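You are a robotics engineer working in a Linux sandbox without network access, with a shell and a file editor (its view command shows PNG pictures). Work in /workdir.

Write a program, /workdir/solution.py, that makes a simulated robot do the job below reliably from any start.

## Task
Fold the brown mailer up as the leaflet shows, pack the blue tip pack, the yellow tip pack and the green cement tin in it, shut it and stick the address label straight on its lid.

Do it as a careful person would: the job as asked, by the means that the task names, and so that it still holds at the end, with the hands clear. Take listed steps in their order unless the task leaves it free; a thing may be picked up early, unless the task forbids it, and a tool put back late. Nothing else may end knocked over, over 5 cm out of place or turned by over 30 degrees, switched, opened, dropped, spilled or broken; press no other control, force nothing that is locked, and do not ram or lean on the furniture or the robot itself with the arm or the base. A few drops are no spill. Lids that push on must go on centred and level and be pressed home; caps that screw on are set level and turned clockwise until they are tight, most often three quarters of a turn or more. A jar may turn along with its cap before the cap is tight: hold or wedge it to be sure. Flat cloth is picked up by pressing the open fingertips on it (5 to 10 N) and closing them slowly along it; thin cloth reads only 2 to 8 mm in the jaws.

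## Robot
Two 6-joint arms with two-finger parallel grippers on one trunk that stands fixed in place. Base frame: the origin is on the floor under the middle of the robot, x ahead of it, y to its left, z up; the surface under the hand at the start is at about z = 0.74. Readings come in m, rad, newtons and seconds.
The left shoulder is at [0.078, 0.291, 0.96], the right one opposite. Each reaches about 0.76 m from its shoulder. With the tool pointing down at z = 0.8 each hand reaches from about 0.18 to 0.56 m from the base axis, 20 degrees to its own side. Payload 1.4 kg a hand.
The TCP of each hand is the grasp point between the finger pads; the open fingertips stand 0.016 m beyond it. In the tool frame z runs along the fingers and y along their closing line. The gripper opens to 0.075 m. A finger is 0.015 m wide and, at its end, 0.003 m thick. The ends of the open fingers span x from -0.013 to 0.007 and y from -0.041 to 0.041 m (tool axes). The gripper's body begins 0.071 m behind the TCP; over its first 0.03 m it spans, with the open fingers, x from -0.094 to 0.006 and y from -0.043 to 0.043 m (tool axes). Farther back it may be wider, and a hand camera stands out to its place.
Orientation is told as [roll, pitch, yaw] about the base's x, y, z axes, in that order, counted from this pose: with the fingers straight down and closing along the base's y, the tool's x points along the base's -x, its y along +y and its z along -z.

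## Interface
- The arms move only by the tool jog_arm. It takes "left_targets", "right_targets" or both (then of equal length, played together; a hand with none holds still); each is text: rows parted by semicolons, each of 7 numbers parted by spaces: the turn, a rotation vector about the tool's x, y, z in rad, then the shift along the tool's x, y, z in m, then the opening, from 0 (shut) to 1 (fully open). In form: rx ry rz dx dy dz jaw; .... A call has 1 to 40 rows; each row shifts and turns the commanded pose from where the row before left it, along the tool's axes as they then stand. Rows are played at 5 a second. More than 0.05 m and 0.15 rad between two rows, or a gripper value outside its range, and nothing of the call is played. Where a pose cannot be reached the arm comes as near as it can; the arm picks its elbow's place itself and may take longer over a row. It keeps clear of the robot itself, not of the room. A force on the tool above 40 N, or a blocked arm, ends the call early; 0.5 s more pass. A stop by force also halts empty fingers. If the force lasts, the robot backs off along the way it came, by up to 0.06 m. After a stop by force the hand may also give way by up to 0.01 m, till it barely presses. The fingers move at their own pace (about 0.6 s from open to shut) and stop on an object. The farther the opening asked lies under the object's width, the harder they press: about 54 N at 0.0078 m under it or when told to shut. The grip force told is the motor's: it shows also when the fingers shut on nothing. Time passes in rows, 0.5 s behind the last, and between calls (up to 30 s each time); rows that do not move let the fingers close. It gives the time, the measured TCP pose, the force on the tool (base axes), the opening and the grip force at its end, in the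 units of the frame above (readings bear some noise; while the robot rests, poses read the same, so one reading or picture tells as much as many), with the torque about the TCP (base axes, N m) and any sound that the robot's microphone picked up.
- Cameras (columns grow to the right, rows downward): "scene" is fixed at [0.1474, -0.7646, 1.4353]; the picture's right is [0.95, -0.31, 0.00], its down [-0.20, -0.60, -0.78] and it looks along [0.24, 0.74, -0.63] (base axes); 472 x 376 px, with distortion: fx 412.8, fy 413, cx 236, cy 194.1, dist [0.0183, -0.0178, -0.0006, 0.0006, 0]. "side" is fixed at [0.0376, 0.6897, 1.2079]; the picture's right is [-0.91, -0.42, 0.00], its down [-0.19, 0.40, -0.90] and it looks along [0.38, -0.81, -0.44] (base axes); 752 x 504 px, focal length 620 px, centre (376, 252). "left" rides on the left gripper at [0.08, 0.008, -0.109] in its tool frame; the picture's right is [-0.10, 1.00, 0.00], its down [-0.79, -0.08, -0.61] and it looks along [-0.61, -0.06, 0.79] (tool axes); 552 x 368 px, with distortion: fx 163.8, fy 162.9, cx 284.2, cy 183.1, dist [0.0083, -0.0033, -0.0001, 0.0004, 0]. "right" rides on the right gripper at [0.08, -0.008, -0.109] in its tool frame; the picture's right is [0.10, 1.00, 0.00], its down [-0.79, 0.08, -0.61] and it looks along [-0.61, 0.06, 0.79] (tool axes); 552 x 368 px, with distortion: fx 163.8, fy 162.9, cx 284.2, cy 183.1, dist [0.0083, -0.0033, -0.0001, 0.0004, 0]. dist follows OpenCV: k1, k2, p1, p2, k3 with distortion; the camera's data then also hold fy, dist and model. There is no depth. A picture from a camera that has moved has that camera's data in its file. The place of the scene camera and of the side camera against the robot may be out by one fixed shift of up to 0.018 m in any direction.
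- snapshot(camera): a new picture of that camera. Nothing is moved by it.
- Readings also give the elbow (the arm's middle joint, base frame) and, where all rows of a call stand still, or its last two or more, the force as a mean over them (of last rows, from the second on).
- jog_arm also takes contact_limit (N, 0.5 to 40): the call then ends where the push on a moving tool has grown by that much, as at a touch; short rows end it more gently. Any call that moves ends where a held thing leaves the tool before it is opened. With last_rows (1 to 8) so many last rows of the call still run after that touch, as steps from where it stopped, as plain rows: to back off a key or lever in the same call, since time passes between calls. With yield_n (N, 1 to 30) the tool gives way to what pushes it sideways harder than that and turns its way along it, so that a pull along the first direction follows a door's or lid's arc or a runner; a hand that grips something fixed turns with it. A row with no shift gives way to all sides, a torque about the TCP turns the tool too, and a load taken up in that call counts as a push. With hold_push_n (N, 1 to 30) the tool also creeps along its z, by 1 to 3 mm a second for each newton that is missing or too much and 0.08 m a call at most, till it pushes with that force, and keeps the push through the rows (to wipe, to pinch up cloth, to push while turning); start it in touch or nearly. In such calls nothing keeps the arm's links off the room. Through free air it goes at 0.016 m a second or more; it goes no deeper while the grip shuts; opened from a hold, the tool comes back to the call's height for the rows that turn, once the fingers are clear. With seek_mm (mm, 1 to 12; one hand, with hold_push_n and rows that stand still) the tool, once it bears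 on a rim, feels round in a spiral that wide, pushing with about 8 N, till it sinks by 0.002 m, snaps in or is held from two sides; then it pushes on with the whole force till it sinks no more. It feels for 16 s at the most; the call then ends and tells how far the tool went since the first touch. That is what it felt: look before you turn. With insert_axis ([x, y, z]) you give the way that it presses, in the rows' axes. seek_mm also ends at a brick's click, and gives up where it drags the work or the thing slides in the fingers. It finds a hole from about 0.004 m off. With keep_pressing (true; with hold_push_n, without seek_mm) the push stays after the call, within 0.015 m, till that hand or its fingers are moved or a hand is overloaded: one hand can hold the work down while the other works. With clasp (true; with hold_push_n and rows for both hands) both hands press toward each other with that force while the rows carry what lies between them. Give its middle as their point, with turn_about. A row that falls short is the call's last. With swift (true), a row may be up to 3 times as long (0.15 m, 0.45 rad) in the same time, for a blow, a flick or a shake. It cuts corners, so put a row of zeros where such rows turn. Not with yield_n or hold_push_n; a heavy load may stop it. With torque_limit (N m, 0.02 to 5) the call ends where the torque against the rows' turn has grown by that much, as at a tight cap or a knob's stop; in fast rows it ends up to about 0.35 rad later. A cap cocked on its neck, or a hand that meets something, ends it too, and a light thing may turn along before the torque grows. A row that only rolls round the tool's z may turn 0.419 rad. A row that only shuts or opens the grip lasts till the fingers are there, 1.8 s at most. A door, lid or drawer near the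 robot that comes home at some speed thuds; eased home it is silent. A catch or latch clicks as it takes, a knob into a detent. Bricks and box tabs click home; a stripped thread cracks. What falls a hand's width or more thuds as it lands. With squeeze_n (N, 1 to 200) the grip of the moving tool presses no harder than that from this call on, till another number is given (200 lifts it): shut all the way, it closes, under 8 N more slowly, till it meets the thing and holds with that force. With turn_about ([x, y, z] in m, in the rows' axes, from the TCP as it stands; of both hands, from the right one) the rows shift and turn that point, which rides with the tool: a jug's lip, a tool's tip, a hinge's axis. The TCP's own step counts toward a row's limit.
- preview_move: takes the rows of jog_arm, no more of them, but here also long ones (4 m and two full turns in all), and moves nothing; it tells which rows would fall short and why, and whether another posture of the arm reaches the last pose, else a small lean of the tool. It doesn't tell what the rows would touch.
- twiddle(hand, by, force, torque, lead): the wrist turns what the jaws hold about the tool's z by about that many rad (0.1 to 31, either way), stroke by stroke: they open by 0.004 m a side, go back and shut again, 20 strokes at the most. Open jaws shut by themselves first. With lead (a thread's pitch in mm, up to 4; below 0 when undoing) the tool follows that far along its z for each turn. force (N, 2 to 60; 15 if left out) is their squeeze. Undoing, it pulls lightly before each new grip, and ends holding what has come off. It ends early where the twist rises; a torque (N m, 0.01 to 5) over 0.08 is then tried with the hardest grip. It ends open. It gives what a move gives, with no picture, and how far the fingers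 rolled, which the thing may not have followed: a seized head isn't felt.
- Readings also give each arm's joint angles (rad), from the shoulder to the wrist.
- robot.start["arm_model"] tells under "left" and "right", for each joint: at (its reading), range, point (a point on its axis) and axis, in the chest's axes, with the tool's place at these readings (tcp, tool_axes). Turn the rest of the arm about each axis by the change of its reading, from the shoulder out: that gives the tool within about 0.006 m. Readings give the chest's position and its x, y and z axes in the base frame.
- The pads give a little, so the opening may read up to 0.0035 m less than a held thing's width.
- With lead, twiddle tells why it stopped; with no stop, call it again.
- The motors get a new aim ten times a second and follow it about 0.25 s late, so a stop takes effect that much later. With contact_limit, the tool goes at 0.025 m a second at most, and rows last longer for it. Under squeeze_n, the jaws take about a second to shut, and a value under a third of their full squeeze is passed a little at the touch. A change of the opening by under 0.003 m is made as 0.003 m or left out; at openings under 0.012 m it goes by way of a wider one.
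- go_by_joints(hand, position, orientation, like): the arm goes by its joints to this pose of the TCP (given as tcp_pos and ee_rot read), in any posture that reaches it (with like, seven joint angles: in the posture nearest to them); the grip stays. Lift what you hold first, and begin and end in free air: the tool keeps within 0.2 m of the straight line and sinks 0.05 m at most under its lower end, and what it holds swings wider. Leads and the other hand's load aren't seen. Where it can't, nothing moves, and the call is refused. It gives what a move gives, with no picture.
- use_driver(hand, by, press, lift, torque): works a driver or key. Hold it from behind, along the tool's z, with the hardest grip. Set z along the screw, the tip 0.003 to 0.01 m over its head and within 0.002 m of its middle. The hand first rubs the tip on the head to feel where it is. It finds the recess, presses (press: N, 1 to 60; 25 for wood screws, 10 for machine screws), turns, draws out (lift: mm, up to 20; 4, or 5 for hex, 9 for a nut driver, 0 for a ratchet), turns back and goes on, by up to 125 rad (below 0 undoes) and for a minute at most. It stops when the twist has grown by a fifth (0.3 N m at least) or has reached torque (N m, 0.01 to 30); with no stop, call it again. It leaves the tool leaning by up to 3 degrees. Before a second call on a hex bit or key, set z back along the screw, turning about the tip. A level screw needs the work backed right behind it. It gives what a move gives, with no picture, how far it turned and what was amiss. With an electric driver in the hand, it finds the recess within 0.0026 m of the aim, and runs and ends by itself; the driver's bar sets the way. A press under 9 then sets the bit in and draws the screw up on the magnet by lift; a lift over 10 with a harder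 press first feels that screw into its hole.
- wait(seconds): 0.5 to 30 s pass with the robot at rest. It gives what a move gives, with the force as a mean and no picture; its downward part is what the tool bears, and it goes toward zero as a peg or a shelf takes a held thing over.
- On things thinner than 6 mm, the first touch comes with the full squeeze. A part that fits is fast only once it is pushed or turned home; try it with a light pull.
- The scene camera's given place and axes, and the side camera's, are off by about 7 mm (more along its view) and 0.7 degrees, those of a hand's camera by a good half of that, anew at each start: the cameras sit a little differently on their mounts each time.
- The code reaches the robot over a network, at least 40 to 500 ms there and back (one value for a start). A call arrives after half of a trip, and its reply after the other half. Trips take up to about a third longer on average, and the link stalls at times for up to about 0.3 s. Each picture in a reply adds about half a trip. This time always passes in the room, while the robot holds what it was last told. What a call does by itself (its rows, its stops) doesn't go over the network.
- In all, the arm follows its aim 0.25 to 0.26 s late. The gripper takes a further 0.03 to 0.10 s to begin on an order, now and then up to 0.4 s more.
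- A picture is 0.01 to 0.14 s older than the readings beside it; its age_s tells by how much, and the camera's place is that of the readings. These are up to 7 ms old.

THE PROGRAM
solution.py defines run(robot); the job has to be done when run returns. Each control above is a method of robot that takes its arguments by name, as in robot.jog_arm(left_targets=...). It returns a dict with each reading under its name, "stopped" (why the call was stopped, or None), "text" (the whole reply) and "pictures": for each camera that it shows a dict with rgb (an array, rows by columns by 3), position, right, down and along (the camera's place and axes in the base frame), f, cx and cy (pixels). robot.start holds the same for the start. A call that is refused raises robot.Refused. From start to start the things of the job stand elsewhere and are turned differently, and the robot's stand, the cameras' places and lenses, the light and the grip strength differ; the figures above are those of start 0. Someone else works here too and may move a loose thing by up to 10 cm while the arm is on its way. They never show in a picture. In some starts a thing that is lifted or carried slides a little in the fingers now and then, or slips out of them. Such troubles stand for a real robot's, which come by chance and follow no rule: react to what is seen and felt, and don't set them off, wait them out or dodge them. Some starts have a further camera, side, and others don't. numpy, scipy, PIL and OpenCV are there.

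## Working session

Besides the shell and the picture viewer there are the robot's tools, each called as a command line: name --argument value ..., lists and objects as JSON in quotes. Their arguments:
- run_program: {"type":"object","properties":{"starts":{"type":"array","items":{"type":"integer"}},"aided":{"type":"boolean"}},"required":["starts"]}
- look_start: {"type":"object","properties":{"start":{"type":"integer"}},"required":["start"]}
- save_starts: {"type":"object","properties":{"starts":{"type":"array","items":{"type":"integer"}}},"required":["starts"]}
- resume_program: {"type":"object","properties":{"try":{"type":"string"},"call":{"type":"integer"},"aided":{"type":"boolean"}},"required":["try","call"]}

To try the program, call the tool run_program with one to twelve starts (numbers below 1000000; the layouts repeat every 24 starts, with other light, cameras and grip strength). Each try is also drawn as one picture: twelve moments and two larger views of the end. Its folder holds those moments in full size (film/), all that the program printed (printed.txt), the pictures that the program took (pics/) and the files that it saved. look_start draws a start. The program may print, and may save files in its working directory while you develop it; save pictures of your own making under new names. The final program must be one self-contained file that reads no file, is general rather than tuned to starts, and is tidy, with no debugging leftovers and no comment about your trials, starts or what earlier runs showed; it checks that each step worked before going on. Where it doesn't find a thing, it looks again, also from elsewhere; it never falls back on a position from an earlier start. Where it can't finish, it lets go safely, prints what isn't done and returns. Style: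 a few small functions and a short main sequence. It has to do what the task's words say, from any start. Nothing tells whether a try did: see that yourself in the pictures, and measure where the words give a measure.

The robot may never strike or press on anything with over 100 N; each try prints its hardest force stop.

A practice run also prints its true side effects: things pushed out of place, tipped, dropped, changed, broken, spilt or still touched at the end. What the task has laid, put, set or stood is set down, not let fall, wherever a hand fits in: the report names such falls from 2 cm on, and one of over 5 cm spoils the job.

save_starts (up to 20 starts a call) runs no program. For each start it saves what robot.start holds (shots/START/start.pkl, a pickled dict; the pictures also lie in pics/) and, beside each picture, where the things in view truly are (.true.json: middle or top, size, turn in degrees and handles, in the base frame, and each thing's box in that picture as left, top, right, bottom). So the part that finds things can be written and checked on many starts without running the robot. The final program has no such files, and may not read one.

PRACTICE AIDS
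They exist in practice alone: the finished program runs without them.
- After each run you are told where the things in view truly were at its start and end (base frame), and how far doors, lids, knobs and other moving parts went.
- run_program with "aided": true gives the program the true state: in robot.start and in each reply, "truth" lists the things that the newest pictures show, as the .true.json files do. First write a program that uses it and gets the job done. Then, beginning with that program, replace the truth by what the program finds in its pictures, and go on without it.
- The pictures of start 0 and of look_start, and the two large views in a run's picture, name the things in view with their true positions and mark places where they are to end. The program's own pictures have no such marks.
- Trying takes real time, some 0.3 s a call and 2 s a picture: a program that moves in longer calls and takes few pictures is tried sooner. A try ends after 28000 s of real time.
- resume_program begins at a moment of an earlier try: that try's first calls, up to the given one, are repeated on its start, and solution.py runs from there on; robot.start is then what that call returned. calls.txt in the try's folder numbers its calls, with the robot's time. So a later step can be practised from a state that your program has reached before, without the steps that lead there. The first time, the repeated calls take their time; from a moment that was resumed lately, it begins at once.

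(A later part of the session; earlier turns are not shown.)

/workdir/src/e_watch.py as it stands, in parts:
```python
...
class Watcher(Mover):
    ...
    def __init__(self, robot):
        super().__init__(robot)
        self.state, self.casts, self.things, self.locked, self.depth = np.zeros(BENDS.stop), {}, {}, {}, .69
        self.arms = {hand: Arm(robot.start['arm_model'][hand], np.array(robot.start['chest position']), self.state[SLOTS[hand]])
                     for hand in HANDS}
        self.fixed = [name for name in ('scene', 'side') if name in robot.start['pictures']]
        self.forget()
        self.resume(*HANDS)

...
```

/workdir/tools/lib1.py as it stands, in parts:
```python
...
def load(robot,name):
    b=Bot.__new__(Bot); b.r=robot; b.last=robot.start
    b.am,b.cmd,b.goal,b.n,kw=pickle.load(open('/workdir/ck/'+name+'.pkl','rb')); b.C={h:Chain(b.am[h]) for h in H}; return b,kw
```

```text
truly, parts that move: brown mailer right front ear turns from 90 (shut) to 0 (open) degrees: -0 at the start, -7 to 156.1 on the way, 89.5 at the end; brown mailer right outer wall turns from 90 (shut) to 0 (open) degrees: -0 at the start, -0 to 90.4 on the way, 89.6 at the end; brown mailer front wall turns from 90 (shut) to 0 (open) degrees: -0 at the start, -0 to 138.3 on the way, 89.3 at the end; brown mailer right wall top turns from 90 (shut) to 0 (open) degrees: 0 at the start, -3.6 to 94.9 on the way, 91.2 at the end; brown mailer right inner wall turns from 90 (shut) to 0 (open) degrees: 0 at the start, 0 to 137 on the way, 88.3 at the end; brown mailer right back ear turns from 90 (shut) to 0 (open) degrees: 0 at the start, 0 to 172 on the way, 89.5 at the end; brown mailer back wall turns from 90 (shut) to 0 (open) degrees: -0 at the start, -0.1 to 91.1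 on the way, 91 at the end; brown mailer left front ear turns from 90 (shut) to 0 (open) degrees: -0 at the start, -6 to 156.6 on the way, 89.5 at the end

start 171: the program ran to its end; ended at 1124 s after 627 calls; force stops 0; side effects: none; picture: runs/158_start171/film.png
truly, at the start (base frame, m): brown mailer middle [0.407, -0.13, 0.741], turned -81.0 degrees; blue tip pack middle [0.632, 0.129, 0.749], turned 15.0 degrees; brown mailer inside top [0.411, -0.129, 0.743], turned -81.0 degrees; yellow tip pack middle [0.52, 0.126, 0.749], turned -113.0 degrees; green cement tin middle [0.325, 0.174, 0.748], turned 109.0 degrees; address label middle [0.447, -0.474, 0.815], turned -85.0 degrees; brown mailer right front ear middle [0.336, -0.263, 0.741], turned to -0.0 degrees (shut 90.0, open 0.0); brown mailer front wall middle [0.315, -0.145, 0.741], turned to -0.0 degrees (shut 90.0, open 0.0); brown mailer right outer wall middle [0.428, -0.263, 0.741], turned to -0.0 degrees (shut 90.0, open 0.0); brown mailer right wall top middle [0.435, -0.302, 0.741], turned to 0.0 degrees (shut 90.0, open 0.0); brown mailer right inner wall middle [0.441, -0.341, 0.741], turned to 0.0 degrees (shut 90.0, open 0.0); brown mailer right back ear middle [0.516, -0.234, 0.741], turned to 0.0 degrees (shut 90.0, open 0.0); brown mailer left front ear middle [0.297, -0.026, 0.741], turned to -0.0 degrees (shut 90.0, open 0.0); brown mailer back wall middle [0.499, -0.115, 0.741], turned to -0.0 degrees (shut 90.0, open 0.0); brown mailer left outer wall middle [0.385, 0.004, 0.741], turned to -0.0 degrees (shut 90.0, open 0.0); label feeder middle [0.473, -0.472, 0.777], turned -85.0 degrees
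truly, at the end (base frame, m): brown mailer middle [0.433, 0.006, 0.741], turned -49.0 degrees; address label middle [0.446, -0.012, 0.815], turned -49.0 degrees; brown mailer left wall top middle [0.37, 0.078, 0.815], turned to 89.9 degrees (shut 90.0, open 0.0); brown mailer left outer wall middle [0.368, 0.08, 0.778], turned to 89.6 degrees (shut 90.0, open 0.0); brown mailer left lid wing middle [0.377, 0.073, 0.785], turned to 89.2 degrees (shut 90.0, open 0.0); brown mailer left inner wall middle [0.372, 0.075, 0.779], turned to 89.6 degrees (shut 90.0, open 0.0); brown mailer left front ear middle [0.346, 0.057, 0.777], turned to 89.5 degrees (shut 90.0, open 0.0); label feeder middle [0.473, -0.472, 0.777], turned -85.0 degrees; brown mailer right front ear middle [0.471, -0.087, 0.777], turned to 89.5 degrees (shut 90.0, open 0.0); brown mailer right wall top middle [0.495, -0.066, 0.815], turned to 89.3 degrees (shut 90.0, open 0.0); brown mailer front wall middle [0.39, -0.031, 0.778], turned to 89.3 degrees (shut 90.0, open 0.0); brown mailer tuck flap middle [0.392, -0.029, 0.777], turned to 88.3 degrees (shut 90.0, open 0.0); brown mailer right lid wing middle [0.491, -0.059, 0.785], turned to 89.2 degrees (shut 90.0, open 0.0); brown mailer lid middle [0.433, 0.006, 0.812], turned to 91.4 degrees (shut 90.0, open 0.0); brown mailer right outer wall middle [0.497, -0.068, 0.778], turned to 89.6 degrees (shut 90.0, open 0.0); brown mailer right inner wall middle [0.493, -0.063, 0.779], turned to 90.2 degrees (shut 90.0, open 0.0)
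truly, parts that move: brown mailer right front ear turns from 90 (shut) to 0 (open) degrees: -0 at the start, -9 to 157.2 on the way, 89.5 at the end; brown mailer front wall turns from 90 (shut) to 0 (open) degrees: -0 at the start, -0 to 139.2 on the way, 89.3 at the end; brown mailer right outer wall turns from 90 (shut) to 0 (open) degrees: -0 at the start, -0 to 90.4 on the way, 89.6 at the end; brown mailer right wall top turns from 90 (shut) to 0 (open) degrees: 0 at the start, -1.1 to 94.5 on the way, 89.3 at the end; brown mailer right inner wall turns from 90 (shut) to 0 (open) degrees: 0 at the start, 0 to 134.8 on the way, 90.2 at the end; brown mailer right back ear turns from 90 (shut) to 0 (open) degrees: 0 at the start, 0 to 172 on the way, 89.5 at the end; brown mailer left front ear turns from 90 (shut) to 0 (open) degrees: -0 at the start, -7.7 to 156.4 on the way, 89.5 at the end; brown mailer back wall turns from 90 (shut) to 0 (open) degrees: -0 at the start, -0 to 91.1 on the way, 91 at the end

start 172: the program ran to its end; ended at 1213 s after 601 calls; force stops 0; side effects: none; picture: runs/158_start172/film.png
truly, at the start (base frame, m): brown mailer middle [0.399, 0.005, 0.741], turned -79.0 degrees; blue tip pack middle [0.419, 0.318, 0.749], turned -8.0 degrees; brown mailer inside top [0.403, 0.006, 0.743], turned -79.0 degrees; yellow tip pack middle [0.643, 0.246, 0.749], turned -16.0 degrees; green cement tin middle [0.537, 0.261, 0.748], turned 4.0 degrees; address label middle [0.34, -0.369, 0.815], turned -90.0 degrees; white dye bottle middle [0.335, -0.58, 0.782], turned -90.0 degrees; label feeder middle [0.366, -0.369, 0.777], turned -90.0 degrees; dauber brush middle [0.445, -0.58, 0.778], turned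 90.0 degrees; brown mailer left inner wall middle [0.357, 0.215, 0.741], turned to 0.0 degrees (shut 90.0, open 0.0); brown mailer left wall top middle [0.365, 0.176, 0.741], turned to 0.0 degrees (shut 90.0, open 0.0); brown mailer left outer wall middle [0.373, 0.137, 0.741], turned to -0.0 degrees (shut 90.0, open 0.0); brown polish tin middle [0.335, -0.67, 0.757], turned 90.0 degrees; brown mailer left front ear middle [0.286, 0.105, 0.741], turned to -0.0 degrees (shut 90.0, open 0.0); brown mailer left back ear middle [0.465, 0.141, 0.741], turned to 0.0 degrees (shut 90.0, open 0.0); black polish lid middle [0.445, -0.67, 0.747], turned 90.0 degrees
truly, at the end (base frame, m): address label middle [0.408, -0.019, 0.815], turned -88.0 degrees; label feeder middle [0.365, -0.369, 0.777], turned -90.0 degrees; brown mailer left wall top middle [0.409, 0.098, 0.814], turned to 91.0 degrees (shut 90.0, open 0.0); brown mailer right wall top middle [0.415, -0.093, 0.814], turned to 91.8 degrees (shut 90.0, open 0.0); brown mailer right front ear middle [0.384, -0.094, 0.777], turned to 89.5 degrees (shut 90.0, open 0.0); brown mailer left outer wall middle [0.409, 0.101, 0.778], turned to 89.6 degrees (shut 90.0, open 0.0); brown mailer right outer wall middle [0.416, -0.096, 0.778], turned to 89.6 degrees (shut 90.0, open 0.0); brown mailer left inner wall middle [0.41, 0.094, 0.778], turned to 88.5 degrees (shut 90.0, open 0.0); brown mailer right lid wing middle [0.417, -0.084, 0.785], turned to 89.7 degrees (shut 90.0, open 0.0); brown mailer right inner wall middle [0.415, -0.089, 0.778], turned to 87.6 degrees (shut 90.0, open 0.0); white dye bottle middle [0.335, -0.58, 0.782], turned -90.0 degrees; brown mailer lid middle [0.413, 0.003, 0.812], turned to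 91.4 degrees (shut 90.0, open 0.0); brown mailer front wall middle [0.356, 0.001, 0.778], turned to 89.4 degrees (shut 90.0, open 0.0); brown mailer tuck flap middle [0.359, 0.001, 0.777], turned to 88.2 degrees (shut 90.0, open 0.0); dauber brush middle [0.445, -0.58, 0.778], turned 90.0 degrees; brown mailer back wall middle [0.468, 0.004, 0.778], turned to 91.0 degrees (shut 90.0, open 0.0)
truly, parts that move: brown mailer left inner wall turns from 90 (shut) to 0 (open) degrees: 0 at the start, 0 to 136.2 on the way, 88.5 at the end; brown mailer left wall top turns from 90 (shut) to 0 (open) degrees: 0 at the start, -1.8 to 94.8 on the way, 91 at the end; brown mailer left outer wall turns from 90 (shut) to 0 (open) degrees: -0 at the start, -0 to 90.5 on the way, 89.6 at the end; brown mailer left front ear turns from 90 (shut) to 0 (open) degrees: -0 at the start, -5.9 to 156.4 on the way, 89.5 at the end; brown mailer left back ear turns from 90 (shut) to 0 (open) degrees: 0 at the start, 0 to 172 on the way, 89.5 at the end; brown mailer right inner wall turns from 90 (shut) to 0 (open) degrees: 0 at the start, 0 to 135 on the way, 87.6 at the end; brown mailer right front ear turns from 90 (shut) to 0 (open) degrees: -0 at the start, -6.8 to 156.7 on the way, 89.5 at the end; brown mailer right wall top turns from 90 (shut) to 0 (open) degrees: 0 at the start, -0.9 to 94.9 on the way, 91.8 at the end

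start 173: the program ran to its end; ended at 1225 s after 714 calls; force stops 0; side effects: none; picture: runs/158_start173/film.png
truly, at the start (base frame, m): brown mailer middle [0.422, -0.038, 0.741], turned -154.0 degrees; blue tip pack middle [0.289, 0.188, 0.749], turned -139.0 degrees; brown mailer inside top [0.424, -0.041, 0.743], turned -154.0 degrees; yellow tip pack middle [0.422, 0.225, 0.749], turned -107.0 degrees; green cement tin middle [0.513, 0.22, 0.748], turned -75.0 degrees; address label middle [0.27, -0.394, 0.815], turned -78.0 degrees; label feeder middle [0.296, -0.389, 0.777], turned -78.0 degrees; brown mailer front wall middle [0.381, 0.046, 0.741], turned to 0.0 degrees (shut 90.0, open 0.0); brown mailer left front ear middle [0.49, 0.097, 0.741], turned to -0.0 degrees (shut 90.0, open 0.0); white dye bottle middle [0.285, -0.63, 0.782], turned -90.0 degrees; brown mailer right front ear middle [0.274, -0.008, 0.741], turned to -0.0 degrees (shut 90.0, open 0.0); dauber brush middle [0.395, -0.63, 0.778], turned 90.0 degrees; brown mailer left outer wall middle [0.543, 0.021, 0.741], turned to -0.0 degrees (shut 90.0, open 0.0); brown mailer right lid wing middle [0.399, -0.253, 0.741], turned to 0.0 degrees (shut 90.0, open 0.0); brown mailer left wall top middle [0.579, 0.039, 0.741], turned to 0.0 degrees (shut 90.0, open 0.0); brown mailer right outer wall middle [0.3, -0.097, 0.741], turned to -0.0 degrees (shut 90.0, open 0.0)
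truly, at the end (base frame, m): address label middle [0.451, -0.018, 0.815], turned -49.0 degrees; label feeder middle [0.296, -0.389, 0.777], turned -78.0 degrees; brown mailer left wall top middle [0.377, 0.069, 0.814], turned to 91.7 degrees (shut 90.0, open 0.0); brown mailer left outer wall middle [0.375, 0.071, 0.778], turned to 89.6 degrees (shut 90.0, open 0.0); brown mailer left lid wing middle [0.384, 0.064, 0.785], turned to 89.2 degrees (shut 90.0, open 0.0); brown mailer left inner wall middle [0.379, 0.066, 0.778], turned to 87.8 degrees (shut 90.0, open 0.0); brown mailer left front ear middle [0.353, 0.048, 0.777], turned to 89.5 degrees (shut 90.0, open 0.0); brown mailer right wall top middle [0.502, -0.074, 0.814], turned to 91.7 degrees (shut 90.0, open 0.0); brown mailer front wall middle [0.397, -0.04, 0.778], turned to 89.3 degrees (shut 90.0, open 0.0); brown mailer tuck flap middle [0.399, -0.038, 0.777], turned to 88.3 degrees (shut 90.0, open 0.0); brown mailer right outer wall middle [0.504, -0.077, 0.778], turned to 89.6 degrees (shut 90.0, open 0.0); brown mailer right inner wall middle [0.5, -0.071, 0.778], turned to 87.7 degrees (shut 90.0, open 0.0); brown mailer lid middle [0.44, -0.002, 0.812], turned to 91.4 degrees (shut 90.0, open 0.0); brown mailer back wall middle [0.482, 0.034, 0.778], turned to 91.0 degrees (shut 90.0, open 0.0); white dye bottle middle [0.285, -0.63, 0.782], turned -90.0 degrees; dauber brush middle [0.395, -0.63, 0.778], turned 90.0 degrees
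truly, parts that move: brown mailer front wall turns from 90 (shut) to 0 (open) degrees: 0 at the start, 0 to 139.6 on the way, 89.3 at the end; brown mailer left front ear turns from 90 (shut) to 0 (open) degrees: -0 at the start, -8.1 to 156.9 on the way, 89.5 at the end; brown mailer right front ear turns from 90 (shut) to 0 (open) degrees: -0 at the start, -9.3 to 155.3 on the way, 89.5 at the end; brown mailer left outer wall turns from 90 (shut) to 0 (open) degrees: -0 at the start, -0 to 90.4 on the way, 89.6 at the end; brown mailer right lid wing turns from 90 (shut) to 0 (open) degrees: 0 at the start, 0 to 172 on the way, 89.2 at the end; brown mailer left wall top turns from 90 (shut) to 0 (open) degrees: 0 at the start, -1.8 to 94.6 on the way, 91.7 at the end; brown mailer right outer wall turns from 90 (shut) to 0 (open) degrees: -0 at the start, -0 to 90.4 on the way, 89.6 at the end; brown mailer right back ear turns from 90 (shut) to 0 (open) degrees: 0 at the start, 0 to 172 on the way, 89.5 at the end
Trying again, as a move was cut short: out of reach.
Trying again, as a move was cut short: out of reach.
Trying again, as a move was cut short: out of reach.
Trying again, as a move was cut short: out of reach.

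start 174: the program ran to its end; ended at 970 s after 600 calls; force stops 0; side effects: none; picture: runs/158_start174/film.png
truly, at the start (base frame, m): brown mailer middle [0.435, -0.05, 0.741], turned -86.0 degrees; blue tip pack middle [0.344, 0.237, 0.749], turned 49.0 degrees; brown mailer inside top [0.439, -0.049, 0.743], turned -86.0 degrees; yellow tip pack middle [0.643, 0.233, 0.749], turned 103.0 degrees; green cement tin middle [0.71, 0.116, 0.748], turned 29.0 degrees; address label middle [0.552, -0.327, 0.815], turned -113.0 degrees; brown mailer right front ear middle [0.353, -0.177, 0.741], turned to -0.0 degrees (shut 90.0, open 0.0); brown mailer right outer wall middle [0.446, -0.184, 0.741], turned to -0.0 degrees (shut 90.0, open 0.0); brown mailer right wall top middle [0.449, -0.224, 0.741], turned to 0.0 degrees (shut 90.0, open 0.0); brown mailer front wall middle [0.343, -0.057, 0.741], turned to -0.0 degrees (shut 90.0, open 0.0); brown mailer right inner wall middle [0.452, -0.263, 0.741], turned to 0.0 degrees (shut 90.0, open 0.0); brown mailer right back ear middle [0.536, -0.162, 0.741], turned to 0.0 degrees (shut 90.0, open 0.0); brown mailer back wall middle [0.528, -0.043, 0.741], turned to -0.0 degrees (shut 90.0, open 0.0); brown mailer left front ear middle [0.335, 0.063, 0.741], turned to -0.0 degrees (shut 90.0, open 0.0); label feeder middle [0.576, -0.337, 0.777], turned -113.0 degrees; brown mailer left outer wall middle [0.425, 0.085, 0.741], turned to -0.0 degrees (shut 90.0, open 0.0)
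truly, at the end (base frame, m): address label middle [0.392, -0.025, 0.815], turned -88.0 degrees; brown mailer right wall top middle [0.398, -0.103, 0.814], turned to 91.9 degrees (shut 90.0, open 0.0); brown mailer left wall top middle [0.394, 0.088, 0.814], turned to 91.2 degrees (shut 90.0, open 0.0); brown mailer right front ear middle [0.366, -0.103, 0.777], turned to 89.5 degrees (shut 90.0, open 0.0); brown mailer right outer wall middle [0.398, -0.106, 0.778], turned to 89.6 degrees (shut 90.0, open 0.0); brown mailer right lid wing middle [0.399, -0.095, 0.785], turned to 89.2 degrees (shut 90.0, open 0.0); brown mailer left outer wall middle [0.394, 0.091, 0.778], turned to 89.6 degrees (shut 90.0, open 0.0); brown mailer right inner wall middle [0.398, -0.099, 0.778], turned to 87.5 degrees (shut 90.0, open 0.0); brown mailer left inner wall middle [0.394, 0.084, 0.778], turned to 88.3 degrees (shut 90.0, open 0.0); label feeder middle [0.576, -0.337, 0.777], turned -113.0 degrees; brown mailer lid middle [0.396, -0.008, 0.812], turned to 91.4 degrees (shut 90.0, open 0.0); brown mailer front wall middle [0.339, -0.009, 0.778], turned to 89.3 degrees (shut 90.0, open 0.0); brown mailer tuck flap middle [0.342, -0.009, 0.777], turned to 88.2 degrees (shut 90.0, open 0.0); brown mailer back wall middle [0.452, -0.007, 0.778], turned to 91.0 degrees (shut 90.0, open 0.0); white dye bottle middle [0.385, -0.63, 0.782], turned -90.0 degrees; dauber brush middle [0.495, -0.63, 0.778], turned 90.0 degrees
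truly, parts that move: brown mailer right front ear turns from 90 (shut) to 0 (open) degrees: -0 at the start, -6.8 to 155.9 on the way, 89.5 at the end; brown mailer right outer wall turns from 90 (shut) to 0 (open) degrees: -0 at the start, -0 to 90.5 on the way, 89.6 at the end; brown mailer right wall top turns from 90 (shut) to 0 (open) degrees: 0 at the start, -3 to 94.9 on the way, 91.9 at the end; brown mailer front wall turns from 90 (shut) to 0 (open) degrees: -0 at the start, -0 to 138.5 on the way, 89.3 at the end; brown mailer right inner wall turns from 90 (shut) to 0 (open) degrees: 0 at the start, 0 to 140 on the way, 87.5 at the end; brown mailer right back ear turns from 90 (shut) to 0 (open) degrees: 0 at the start, 0 to 172 on the way, 89.5 at the end; brown mailer back wall turns from 90 (shut) to 0 (open) degrees: -0 at the start, -0 to 91.1 on the way, 91 at the end; brown mailer left front ear turns from 90 (shut) to 0 (open) degrees: -0 at the start, -5.9 to 157.5 on the way, 89.5 at the end

start 175: the program ran to its end; ended at 1078 s after 606 calls; force stops 0; side effects: none; picture: runs/158_start175/film.png
truly, at the start (base frame, m): brown mailer middle [0.448, -0.046, 0.741], turned -83.0 degrees; blue tip pack middle [0.739, 0.276, 0.749], turned 151.0 degrees; brown mailer inside top [0.452, -0.046, 0.743], turned -83.0 degrees; yellow tip pack middle [0.545, 0.288, 0.749], turned -36.0 degrees; green cement tin middle [0.619, 0.181, 0.748], turned 79.0 degrees; address label middle [0.617, -0.38, 0.815], turned -65.0 degrees; brown mailer right front ear middle [0.373, -0.177, 0.741], turned to -0.0 degrees (shut 90.0, open 0.0); brown mailer front wall middle [0.356, -0.058, 0.741], turned to -0.0 degrees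 (shut 90.0, open 0.0); brown mailer right outer wall middle [0.466, -0.18, 0.741], turned to -0.0 degrees (shut 90.0, open 0.0); brown mailer right wall top middle [0.471, -0.22, 0.741], turned to 0.0 degrees (shut 90.0, open 0.0); brown mailer left front ear middle [0.342, 0.061, 0.741], turned to -0.0 degrees (shut 90.0, open 0.0); brown mailer right inner wall middle [0.476, -0.259, 0.741], turned to 0.0 degrees (shut 90.0, open 0.0); brown mailer right back ear middle [0.555, -0.154, 0.741], turned to 0.0 degrees (shut 90.0, open 0.0); brown mailer left outer wall middle [0.431, 0.087, 0.741], turned to -0.0 degrees (shut 90.0, open 0.0); brown mailer back wall middle [0.54, -0.034, 0.741], turned to -0.0 degrees (shut 90.0, open 0.0); brown mailer left wall top middle [0.425, 0.127, 0.741], turned to 0.0 degrees (shut 90.0, open 0.0)
truly, at the end (base frame, m): address label middle [0.441, -0.016, 0.815], turned -50.0 degrees; brown mailer left wall top middle [0.366, 0.075, 0.814], turned to 91.6 degrees (shut 90.0, open 0.0); brown mailer left outer wall middle [0.364, 0.077, 0.778], turned to 89.6 degrees (shut 90.0, open 0.0); brown mailer left lid wing middle [0.373, 0.07, 0.785], turned to 89.2 degrees (shut 90.0, open 0.0); brown mailer left inner wall middle [0.369, 0.072, 0.778], turned to 87.9 degrees (shut 90.0, open 0.0); brown mailer left front ear middle [0.342, 0.054, 0.777], turned to 89.5 degrees (shut 90.0, open 0.0); brown mailer right wall top middle [0.489, -0.071, 0.814], turned to 90.7 degrees (shut 90.0, open 0.0); brown mailer front wall middle [0.384, -0.035, 0.778], turned to 89.3 degrees (shut 90.0, open 0.0); brown mailer tuck flap middle [0.387, -0.033, 0.777], turned to 88.3 degrees (shut 90.0, open 0.0); brown mailer right outer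 wall middle [0.491, -0.073, 0.778], turned to 89.6 degrees (shut 90.0, open 0.0); brown mailer right inner wall middle [0.487, -0.068, 0.778], turned to 88.7 degrees (shut 90.0, open 0.0); brown mailer lid middle [0.428, 0.002, 0.812], turned to 91.4 degrees (shut 90.0, open 0.0); brown mailer back wall middle [0.47, 0.038, 0.778], turned to 91.0 degrees (shut 90.0, open 0.0); white dye bottle middle [0.435, -0.58, 0.782], turned -90.0 degrees; label feeder middle [0.64, -0.369, 0.777], turned -65.0 degrees; dauber brush middle [0.545, -0.58, 0.778], turned 90.0 degrees
truly, parts that move: brown mailer right front ear turns from 90 (shut) to 0 (open) degrees: -0 at the start, -7.2 to 157 on the way, 89.5 at the end; brown mailer front wall turns from 90 (shut) to 0 (open) degrees: -0 at the start, -0 to 138.3 on the way, 89.3 at the end; brown mailer right outer wall turns from 90 (shut) to 0 (open) degrees: -0 at the start, -0 to 90.5 on the way, 89.6 at the end; brown mailer right wall top turns from 90 (shut) to 0 (open) degrees: 0 at the start, -1.8 to 94.7 on the way, 90.7 at the end; brown mailer left front ear turns from 90 (shut) to 0 (open) degrees: -0 at the start, -6.1 to 156 on the way, 89.5 at the end; brown mailer right inner wall turns from 90 (shut) to 0 (open) degrees: 0 at the start, 0 to 136.4 on the way, 88.7 at the end; brown mailer right back ear turns from 90 (shut) to 0 (open) degrees: 0 at the start, 0 to 172 on the way, 89.5 at the end; brown mailer left outer wall turns from 90 (shut) to 0 (open) degrees: -0 at the start, -0 to 90.5 on the way, 89.6 at the end

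start 176: the program ran to its end; ended at 1063 s after 635 calls; force stops 0; side effects: none; picture: runs/158_start176/film.png
truly, at the start (base frame, m): brown mailer middle [0.428, -0.095, 0.741], turned -111.0 degrees; blue tip pack middle [0.388, 0.217, 0.749], turned -152.0 degrees; brown mailer inside top [0.432, -0.097, 0.743], turned -111.0 degrees; yellow tip pack middle [0.558, 0.196, 0.749], turned -163.0 degrees; green cement tin middle [0.684, 0.136, 0.748], turned -163.0 degrees; address label middle [0.476, -0.367, 0.815], turned -121.0 degrees; white dye bottle middle [0.385, -0.63, 0.782], turned -90.0 degrees; brown mailer left front ear middle [0.385, 0.049, 0.741], turned to -0.0 degrees (shut 90.0, open 0.0); dauber brush middle [0.495, -0.63, 0.778], turned 90.0 degrees; brown polish tin middle [0.385, -0.72, 0.757], turned 90.0 degrees; label feeder middle [0.498, -0.381, 0.777], turned -121.0 degrees; brown mailer front wall middle [0.342, -0.063, 0.741], turned to 0.0 degrees (shut 90.0, open 0.0); brown mailer left wall top middle [0.49, 0.068, 0.741], turned to 0.0 degrees (shut 90.0, open 0.0); brown mailer left outer wall middle [0.476, 0.031, 0.741], turned to -0.0 degrees (shut 90.0, open 0.0); brown mailer left inner wall middle [0.504, 0.105, 0.741], turned to 0.0 degrees (shut 90.0, open 0.0); brown mailer right inner wall middle [0.353, -0.296, 0.741], turned to 0.0 degrees (shut 90.0, open 0.0)
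truly, at the end (base frame, m): address label middle [0.391, -0.031, 0.815], turned -89.0 degrees; brown mailer right wall top middle [0.392, -0.105, 0.814], turned to 91.3 degrees (shut 90.0, open 0.0); brown mailer left wall top middle [0.388, 0.085, 0.815], turned to 89.8 degrees (shut 90.0, open 0.0); brown mailer right front ear middle [0.36, -0.106, 0.777], turned to 89.5 degrees (shut 90.0, open 0.0); brown mailer right outer wall middle [0.392, -0.109, 0.778], turned to 89.6 degrees (shut 90.0, open 0.0); brown mailer right lid wing middle [0.394, -0.098, 0.785], turned to 89.2 degrees (shut 90.0, open 0.0); brown mailer right inner wall middle [0.392, -0.102, 0.778], turned to 88.1 degrees (shut 90.0, open 0.0); label feeder middle [0.498, -0.381, 0.777], turned -121.0 degrees; brown mailer left outer wall middle [0.388, 0.088, 0.778], turned to 89.6 degrees (shut 90.0, open 0.0); brown mailer left inner wall middle [0.388, 0.081, 0.779], turned to 89.7 degrees (shut 90.0, open 0.0); brown mailer lid middle [0.39, -0.01, 0.812], turned to 91.4 degrees (shut 90.0, open 0.0); brown mailer front wall middle [0.333, -0.011, 0.778], turned to 89.4 degrees (shut 90.0, open 0.0); brown mailer tuck flap middle [0.336, -0.011, 0.777], turned to 88.2 degrees (shut 90.0, open 0.0); brown mailer back wall middle [0.446, -0.009, 0.778], turned to 91.0 degrees (shut 90.0, open 0.0); white dye bottle middle [0.385, -0.63, 0.782], turned -90.0 degrees; dauber brush middle [0.495, -0.63, 0.778], turned 90.0 degrees
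truly, parts that move: brown mailer left front ear turns from 90 (shut) to 0 (open) degrees: -0 at the start, -6.4 to 156.4 on the way, 89.5 at the end; brown mailer front wall turns from 90 (shut) to 0 (open) degrees: 0 at the start, 0 to 138.6 on the way, 89.4 at the end; brown mailer left wall top turns from 90 (shut) to 0 (open) degrees: 0 at the start, -1.2 to 94.6 on the way, 89.8 at the end; brown mailer left outer wall turns from 90 (shut) to 0 (open) degrees: -0 at the start, -0 to 90.4 on the way, 89.6 at the end; brown mailer left inner wall turns from 90 (shut) to 0 (open) degrees: 0 at the start, 0 to 137.7 on the way, 89.7 at the end; brown mailer right inner wall turns from 90 (shut) to 0 (open) degrees: 0 at the start, 0 to 137.8 on the way, 88.1 at the end; brown mailer right wall top turns from 90 (shut) to 0 (open) degrees: 0 at the start, -3.8 to 94.8 on the way, 91.3 at the end; brown mailer right outer wall turns from 90 (shut) to 0 (open) degrees: -0 at the start, -0 to 90.4 on the way, 89.6 at the end

start 177: the program ran to its end; ended at 1010 s after 623 calls; force stops 0; side effects: none; picture: runs/158_start177/film.png
truly, at the start (base frame, m): brown mailer middle [0.449, -0.139, 0.741], turned -83.0 degrees; blue tip pack middle [0.392, 0.171, 0.749], turned 68.0 degrees; brown mailer inside top [0.453, -0.139, 0.743], turned -83.0 degrees; yellow tip pack middle [0.672, 0.168, 0.749], turned 11.0 degrees; green cement tin middle [0.545, 0.124, 0.748], turned -38.0 degrees; address label middle [0.582, -0.43, 0.815], turned -115.0 degrees; brown mailer front wall middle [0.358, -0.151, 0.741], turned to -0.0 degrees (shut 90.0, open 0.0); brown mailer right front ear middle [0.374, -0.27, 0.741], turned to -0.0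 degrees (shut 90.0, open 0.0); brown mailer right outer wall middle [0.467, -0.273, 0.741], turned to -0.0 degrees (shut 90.0, open 0.0); brown mailer left front ear middle [0.343, -0.031, 0.741], turned to -0.0 degrees (shut 90.0, open 0.0); brown mailer right wall top middle [0.472, -0.313, 0.741], turned to 0.0 degrees (shut 90.0, open 0.0); brown mailer right inner wall middle [0.476, -0.351, 0.741], turned to 0.0 degrees (shut 90.0, open 0.0); brown mailer back wall middle [0.542, -0.127, 0.741], turned to -0.0 degrees (shut 90.0, open 0.0); brown mailer left outer wall middle [0.432, -0.005, 0.741], turned to -0.0 degrees (shut 90.0, open 0.0); brown mailer right back ear middle [0.556, -0.247, 0.741], turned to 0.0 degrees (shut 90.0, open 0.0); brown mailer left wall top middle [0.427, 0.034, 0.741], turned to 0.0 degrees (shut 90.0, open 0.0)
truly, at the end (base frame, m): address label middle [0.401, -0.028, 0.815], turned -87.0 degrees; brown mailer right wall top middle [0.405, -0.102, 0.814], turned to 91.0 degrees (shut 90.0, open 0.0); brown mailer left wall top middle [0.398, 0.088, 0.815], turned to 89.9 degrees (shut 90.0, open 0.0); brown mailer right front ear middle [0.374, -0.103, 0.777], turned to 89.5 degrees (shut 90.0, open 0.0); brown mailer right outer wall middle [0.405, -0.105, 0.778], turned to 89.6 degrees (shut 90.0, open 0.0); brown mailer left outer wall middle [0.398, 0.092, 0.778], turned to 89.6 degrees (shut 90.0, open 0.0); brown mailer right lid wing middle [0.407, -0.094, 0.785], turned to 89.2 degrees (shut 90.0, open 0.0); brown mailer right inner wall middle [0.405, -0.098, 0.778], turned to 88.5 degrees (shut 90.0, open 0.0); brown mailer left lid wing middle [0.4, 0.081, 0.785], turned to 89.2 degrees (shut 90.0, open 0.0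); brown mailer left inner wall middle [0.398, 0.084, 0.779], turned to 89.6 degrees (shut 90.0, open 0.0); brown mailer lid middle [0.402, -0.007, 0.812], turned to 91.4 degrees (shut 90.0, open 0.0); brown mailer front wall middle [0.345, -0.009, 0.778], turned to 89.4 degrees (shut 90.0, open 0.0); brown mailer tuck flap middle [0.348, -0.009, 0.777], turned to 88.2 degrees (shut 90.0, open 0.0); brown mailer back wall middle [0.457, -0.005, 0.778], turned to 91.0 degrees (shut 90.0, open 0.0); label feeder middle [0.605, -0.441, 0.777], turned -115.0 degrees; white dye bottle middle [0.385, -0.68, 0.782], turned -90.0 degrees
truly, parts that move: brown mailer front wall turns from 90 (shut) to 0 (open) degrees: -0 at the start, -0 to 137.8 on the way, 89.4 at the end; brown mailer right front ear turns from 90 (shut) to 0 (open) degrees: -0 at the start, -6.1 to 156.7 on the way, 89.5 at the end; brown mailer right outer wall turns from 90 (shut) to 0 (open) degrees: -0 at the start, -0 to 90.5 on the way, 89.6 at the end; brown mailer left front ear turns from 90 (shut) to 0 (open) degrees: -0 at the start, -5.1 to 156.7 on the way, 89.5 at the end; brown mailer right wall top turns from 90 (shut) to 0 (open) degrees: 0 at the start, -1 to 94.9 on the way, 91 at the end; brown mailer right inner wall turns from 90 (shut) to 0 (open) degrees: 0 at the start, 0 to 136.1 on the way, 88.5 at the end; brown mailer back wall turns from 90 (shut) to 0 (open) degrees: -0 at the start, -0.1 to 91.1 on the way, 91 at the end; brown mailer left outer wall turns from 90 (shut) to 0 (open) degrees: -0 at the start, -0.1 to 90.5 on the way, 89.6 at the end
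Trying again, as a move was cut short: stopped in row 7 (left hand): the held thing left the tool; the commanded pose is now the measured one.

start 178: the program ran to its end; ended at 1033 s after 559 calls; force stops 0; side effects: none; picture: runs/158_start178/film.png
truly, at the start (base frame, m): brown mailer middle [0.342, -0.008, 0.741], turned -79.0 degrees; blue tip pack middle [0.401, 0.282, 0.749], turned 167.0 degrees; brown mailer inside top [0.346, -0.007, 0.743], turned -79.0 degrees; yellow tip pack middle [0.511, 0.315, 0.749], turned 66.0 degrees; green cement tin middle [0.618, 0.267, 0.748], turned -80.0 degrees; address label middle [0.554, -0.278, 0.815], turned -105.0 degrees; brown mailer front wall middle [0.251, -0.025, 0.741], turned to -0.0 degrees (shut 90.0, open 0.0); brown mailer right front ear middle [0.274, -0.143, 0.741], turned to -0.0 degrees (shut 90.0, open 0.0); brown mailer right outer wall middle [0.367, -0.14, 0.741], turned to -0.0 degrees (shut 90.0, open 0.0); brown mailer left front ear middle [0.23, 0.094, 0.741], turned to -0.0 degrees (shut 90.0, open 0.0); brown mailer right wall top middle [0.374, -0.18, 0.741], turned to 0.0 degrees (shut 90.0, open 0.0); brown mailer back wall middle [0.434, 0.009, 0.741], turned to -0.0 degrees (shut 90.0, open 0.0); brown mailer left outer wall middle [0.318, 0.125, 0.741], turned to -0.0 degrees (shut 90.0, open 0.0); brown mailer right back ear middle [0.454, -0.109, 0.741], turned to 0.0 degrees (shut 90.0, open 0.0); brown mailer right inner wall middle [0.382, -0.218, 0.741], turned to 0.0 degrees (shut 90.0, open 0.0); brown mailer left wall top middle [0.31, 0.164, 0.741], turned to 0.0 degrees (shut 90.0, open 0.0)
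truly, at the end (base frame, m): address label middle [0.399, -0.038, 0.815], turned -91.0 degrees; brown mailer right wall top middle [0.399, -0.115, 0.814], turned to 92.1 degrees (shut 90.0, open 0.0); brown mailer right front ear middle [0.368, -0.114, 0.777], turned to 89.5 degrees (shut 90.0, open 0.0); brown mailer left wall top middle [0.401, 0.076, 0.814], turned to 91.8 degrees (shut 90.0, open 0.0); brown mailer right outer wall middle [0.399, -0.118, 0.778], turned to 89.6 degrees (shut 90.0, open 0.0); brown mailer right lid wing middle [0.401, -0.107, 0.785], turned to 89.2 degrees (shut 90.0, open 0.0); brown mailer right inner wall middle [0.399, -0.111, 0.778], turned to 87.3 degrees (shut 90.0, open 0.0); white dye bottle middle [0.335, -0.53, 0.782], turned -90.0 degrees; brown mailer left outer wall middle [0.401, 0.079, 0.778], turned to 89.6 degrees (shut 90.0, open 0.0); brown mailer left lid wing middle [0.403, 0.068, 0.785], turned to 89.2 degrees (shut 90.0, open 0.0); brown mailer left inner wall middle [0.401, 0.072, 0.778], turned to 87.6 degrees (shut 90.0, open 0.0); dauber brush middle [0.445, -0.53, 0.778], turned 90.0 degrees; brown mailer lid middle [0.401, -0.019, 0.812], turned to 91.4 degrees (shut 90.0, open 0.0); brown mailer front wall middle [0.343, -0.019, 0.778], turned to 89.3 degrees (shut 90.0, open 0.0); label feeder middle [0.58, -0.285, 0.777], turned -105.0 degrees; brown mailer tuck flap middle [0.346, -0.019, 0.777], turned to 88.2 degrees (shut 90.0, open 0.0)
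truly, parts that move: brown mailer front wall turns from 90 (shut) to 0 (open) degrees: -0 at the start, -0 to 139 on the way, 89.3 at the end; brown mailer right front ear turns from 90 (shut) to 0 (open) degrees: -0 at the start, -8 to 156 on the way, 89.5 at the end; brown mailer right outer wall turns from 90 (shut) to 0 (open) degrees: -0 at the start, -0 to 90.4 on the way, 89.6 at the end; brown mailer left front ear turns from 90 (shut) to 0 (open) degrees: -0 at the start, -6.9 to 156.6 on the way, 89.5 at the end; brown mailer right wall top turns from 90 (shut) to 0 (open) degrees: 0 at the start, -1.1 to 94.5 on the way, 92.1 at the end; brown mailer back wall turns from 90 (shut) to 0 (open) degrees: -0 at the start, -0 to 91.1 on the way, 91 at the end; brown mailer left outer wall turns from 90 (shut) to 0 (open) degrees: -0 at the start, -0 to 90.5 on the way, 89.6 at the end; brown mailer right back ear turns from 90 (shut) to 0 (open) degrees: 0 at the start, 0 to 172 on the way, 89.5 at the end

start 179: the program ran to its end; ended at 1042 s after 560 calls; force stops 0; side effects: none; picture: runs/158_start179/film.png
truly, at the start (base frame, m): brown mailer middle [0.421, -0.001, 0.741], turned -98.0 degrees; blue tip pack middle [0.369, 0.274, 0.749], turned -116.0 degrees; brown mailer inside top [0.425, -0.001, 0.743], turned -98.0 degrees; yellow tip pack middle [0.551, 0.285, 0.749], turned 166.0 degrees; green cement tin middle [0.632, 0.184, 0.748], turned 66.0 degrees; address label middle [0.54, -0.367, 0.815], turned -99.0 degrees; brown mailer right front ear middle [0.313, -0.107, 0.741], turned to -0.0 degrees (shut 90.0, open 0.0); brown mailer right outer wall middle [0.402, -0.135, 0.741], turned to -0.0 degrees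 (shut 90.0, open 0.0); brown mailer right wall top middle [0.396, -0.174, 0.741], turned to 0.0 degrees (shut 90.0, open 0.0); brown mailer front wall middle [0.329, 0.012, 0.741], turned to -0.0 degrees (shut 90.0, open 0.0); brown mailer right inner wall middle [0.391, -0.213, 0.741], turned to 0.0 degrees (shut 90.0, open 0.0); brown mailer right back ear middle [0.495, -0.133, 0.741], turned to 0.0 degrees (shut 90.0, open 0.0); brown mailer left front ear middle [0.347, 0.131, 0.741], turned to -0.0 degrees (shut 90.0, open 0.0); brown mailer back wall middle [0.513, -0.014, 0.741], turned to -0.0 degrees (shut 90.0, open 0.0); brown mailer left outer wall middle [0.439, 0.133, 0.741], turned to -0.0 degrees (shut 90.0, open 0.0); brown mailer left wall top middle [0.445, 0.172, 0.741], turned to 0.0 degrees (shut 90.0, open 0.0)
truly, at the end (base frame, m): brown mailer middle [0.419, 0.0, 0.741], turned -92.0 degrees; address label middle [0.417, -0.023, 0.815], turned -92.0 degrees; brown mailer right wall top middle [0.416, -0.095, 0.814], turned to 92.2 degrees (shut 90.0, open 0.0); brown mailer left wall top middle [0.423, 0.095, 0.814], turned to 91.6 degrees (shut 90.0, open 0.0); brown mailer right front ear middle [0.384, -0.094, 0.777], turned to 89.5 degrees (shut 90.0, open 0.0); brown mailer right outer wall middle [0.416, -0.099, 0.778], turned to 89.6 degrees (shut 90.0, open 0.0); brown mailer right lid wing middle [0.418, -0.088, 0.785], turned to 89.2 degrees (shut 90.0, open 0.0); brown mailer right inner wall middle [0.416, -0.092, 0.778], turned to 87.2 degrees (shut 90.0, open 0.0); brown mailer left outer wall middle [0.423, 0.098, 0.778], turned to 89.6 degrees (shut 90.0, open 0.0); brown mailer left inner wall middle [0.423, 0.091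, 0.778], turned to 87.8 degrees (shut 90.0, open 0.0); label feeder middle [0.565, -0.371, 0.777], turned -99.0 degrees; white dye bottle middle [0.385, -0.58, 0.782], turned -90.0 degrees; brown mailer lid middle [0.42, 0.0, 0.812], turned to 91.4 degrees (shut 90.0, open 0.0); brown mailer front wall middle [0.363, 0.002, 0.778], turned to 89.4 degrees (shut 90.0, open 0.0); brown mailer tuck flap middle [0.366, 0.002, 0.777], turned to 88.2 degrees (shut 90.0, open 0.0); brown mailer back wall middle [0.475, -0.002, 0.778], turned to 91.0 degrees (shut 90.0, open 0.0)
truly, parts that move: brown mailer right front ear turns from 90 (shut) to 0 (open) degrees: -0 at the start, -9.3 to 156.6 on the way, 89.5 at the end; brown mailer right outer wall turns from 90 (shut) to 0 (open) degrees: -0 at the start, -0 to 90.4 on the way, 89.6 at the end; brown mailer right wall top turns from 90 (shut) to 0 (open) degrees: 0 at the start, -3.5 to 94.9 on the way, 92.2 at the end; brown mailer front wall turns from 90 (shut) to 0 (open) degrees: -0 at the start, -0 to 138.9 on the way, 89.4 at the end; brown mailer right inner wall turns from 90 (shut) to 0 (open) degrees: 0 at the start, 0 to 138.4 on the way, 87.2 at the end; brown mailer right back ear turns from 90 (shut) to 0 (open) degrees: 0 at the start, 0 to 172 on the way, 89.5 at the end; brown mailer left front ear turns from 90 (shut) to 0 (open) degrees: -0 at the start, -7.5 to 156.9 on the way, 89.5 at the end; brown mailer back wall turns from 90 (shut) to 0 (open) degrees: -0 at the start, -0 to 91.1 on the way, 91 at the end
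```

```bash
cd /workdir; cmp solution.py bak/158/final_solution.py && echo same; ls runs | tail -13; ls runs/158_start168 runs/158_start168/film; ls runs/158_start168/pics | wc -l; ls runs/158_start168/pics | tail -8; cat runs/158_start1*/printed.txt | sort | uniq -c
```

```text
same
157_start166
158_start168
158_start169
158_start170
158_start171
158_start172
158_start173
158_start174
158_start175
158_start176
158_start177
158_start178
158_start179
runs/158_start168:
calls.txt
film
film.png
pics
printed.txt
solution.py

runs/158_start168/film:
00_0s.png
01_121s.png
02_373s.png
03_535s.png
04_722s.png
05_790s.png
06_857s.png
07_1004s.png
08_1035s.png
09_1043s.png
10_1122s.png
11_1131s.png
586
760_left.json
760_left.png
761_scene.json
761_scene.png
762_side.json
762_side.png
763_left.json
763_left.png
      4 Trying again, as a move was cut short: out of reach.
      1 Trying again, as a move was cut short: stopped in row 2 (left hand): the held thing left the tool; the commanded pose is now the measured one.
      1 Trying again, as a move was cut short: stopped in row 7 (left hand): the held thing left the tool; the commanded pose is now the measured one.
      1 Trying again, as the address label is not to be seen.
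      1 Trying again, as the blue tip pack has moved.
```

View /workdir/runs/158_start168/film.png

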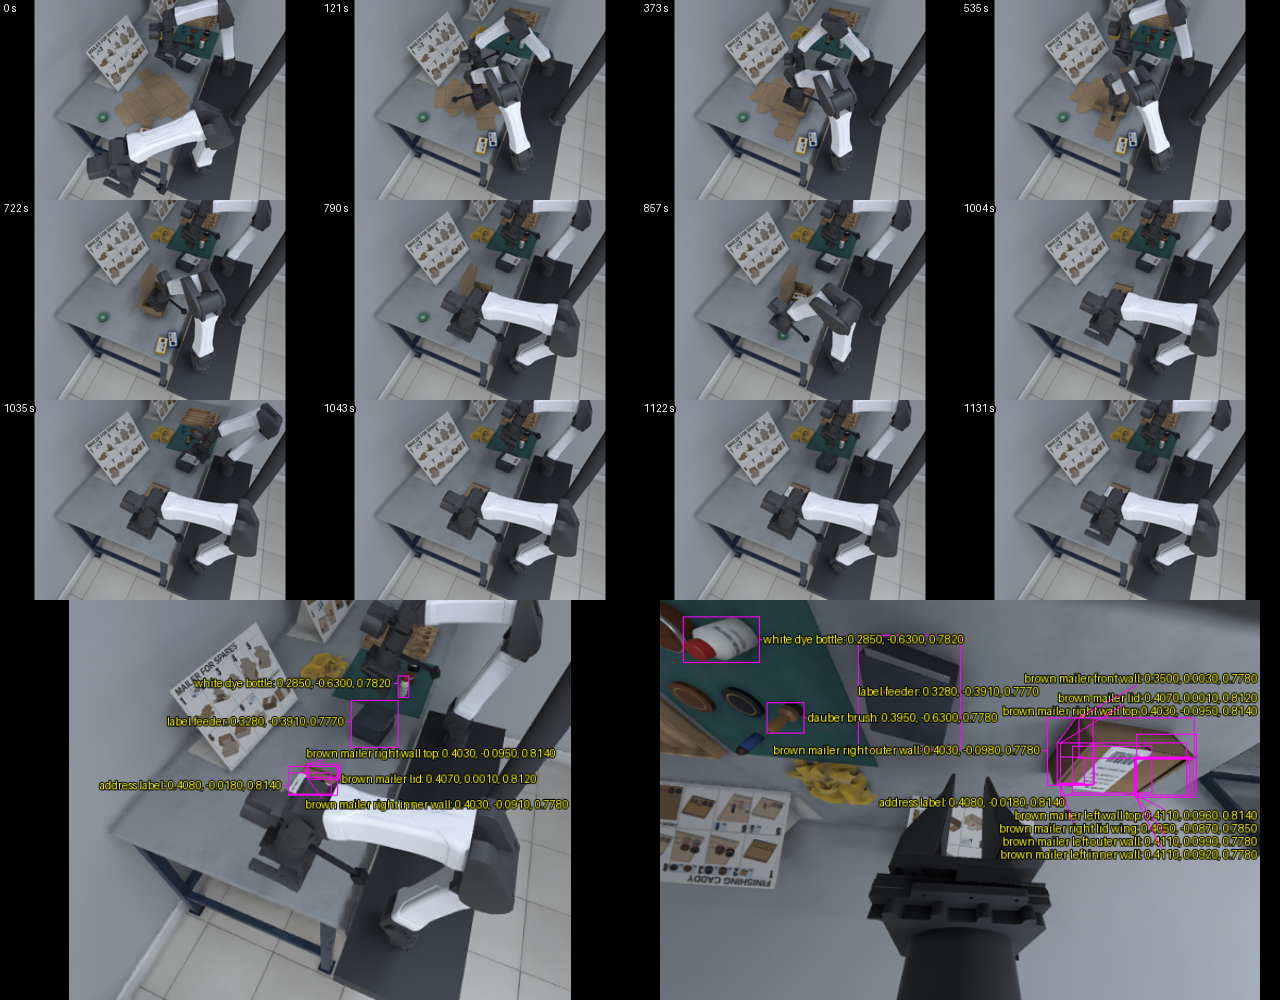

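```bash
cd /workdir && cat > tools/endpics.py <<'E'
"""endpics.py RUN : last look into the open mailer and last look at the lid, per start (final-form runs)."""
import sys,glob,json,numpy as np,cv2
run=sys.argv[1]; tiles=[]
for d in sorted(glob.glob(f'runs/{run}_start*'),key=lambda s:int(s.split('start')[1])):
    fs=sorted(glob.glob(d+'/pics/*_left.png'),key=lambda f:int(f.split('/')[-1].split('_')[0]))
    def crop(f,p,half=60):
        j=json.load(open(f[:-4]+'.json')); im=cv2.imread(f)
        R=np.c_[j['right'],j['down'],j['along']]; s=(np.array(p)-j['position'])@R
        x,y=s[0]/s[2]*j['f']+j['cx'],s[1]/s[2]*j['f']+j['cy']
        return cv2.warpAffine(im,np.array([[1.7,0,160-1.7*x],[0,1.7,110-1.7*y]]),(320,220),flags=cv2.INTER_CUBIC)
    best=None
    for f in fs:
        j=json.load(open(f[:-4]+'.json')); pos=np.array(j['position'])
        if abs(pos[0]-.38)<.09 and abs(pos[1])<.1 and pos[2]>.9:
            im=crop(f,[.4,-.005,.77]).astype(float)[50:170,80:240]
            b,g,r=im[...,0],im[...,1],im[...,2]
            k=min(((g>r*1.3)&(g>b*1.1)&(g>40)).sum(),((b>r*1.5)&(b>g*1.1)&(b>50)).sum()*3,((g>b*1.7)&(r>b*1.9)&(g>.75*r)&(g>70)).sum()*3)
            if best is None or k>best[0]: best=k,f
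    a=crop(best[1],[.4,-.005,.77]); b=crop(fs[-1],[.415,-.015,.815])
    cv2.putText(a,d.split('start')[1],(4,18),0,.6,(0,255,255),2)
    tiles+=[a,b]
while len(tiles)%4: tiles.append(tiles[0]*0)
cv2.imwrite('v/ends.png',np.vstack([np.hstack(tiles[i:i+4]) for i in range(0,len(tiles),4)]))
E
python3 tools/endpics.py 158
```

```text
(no output)
```

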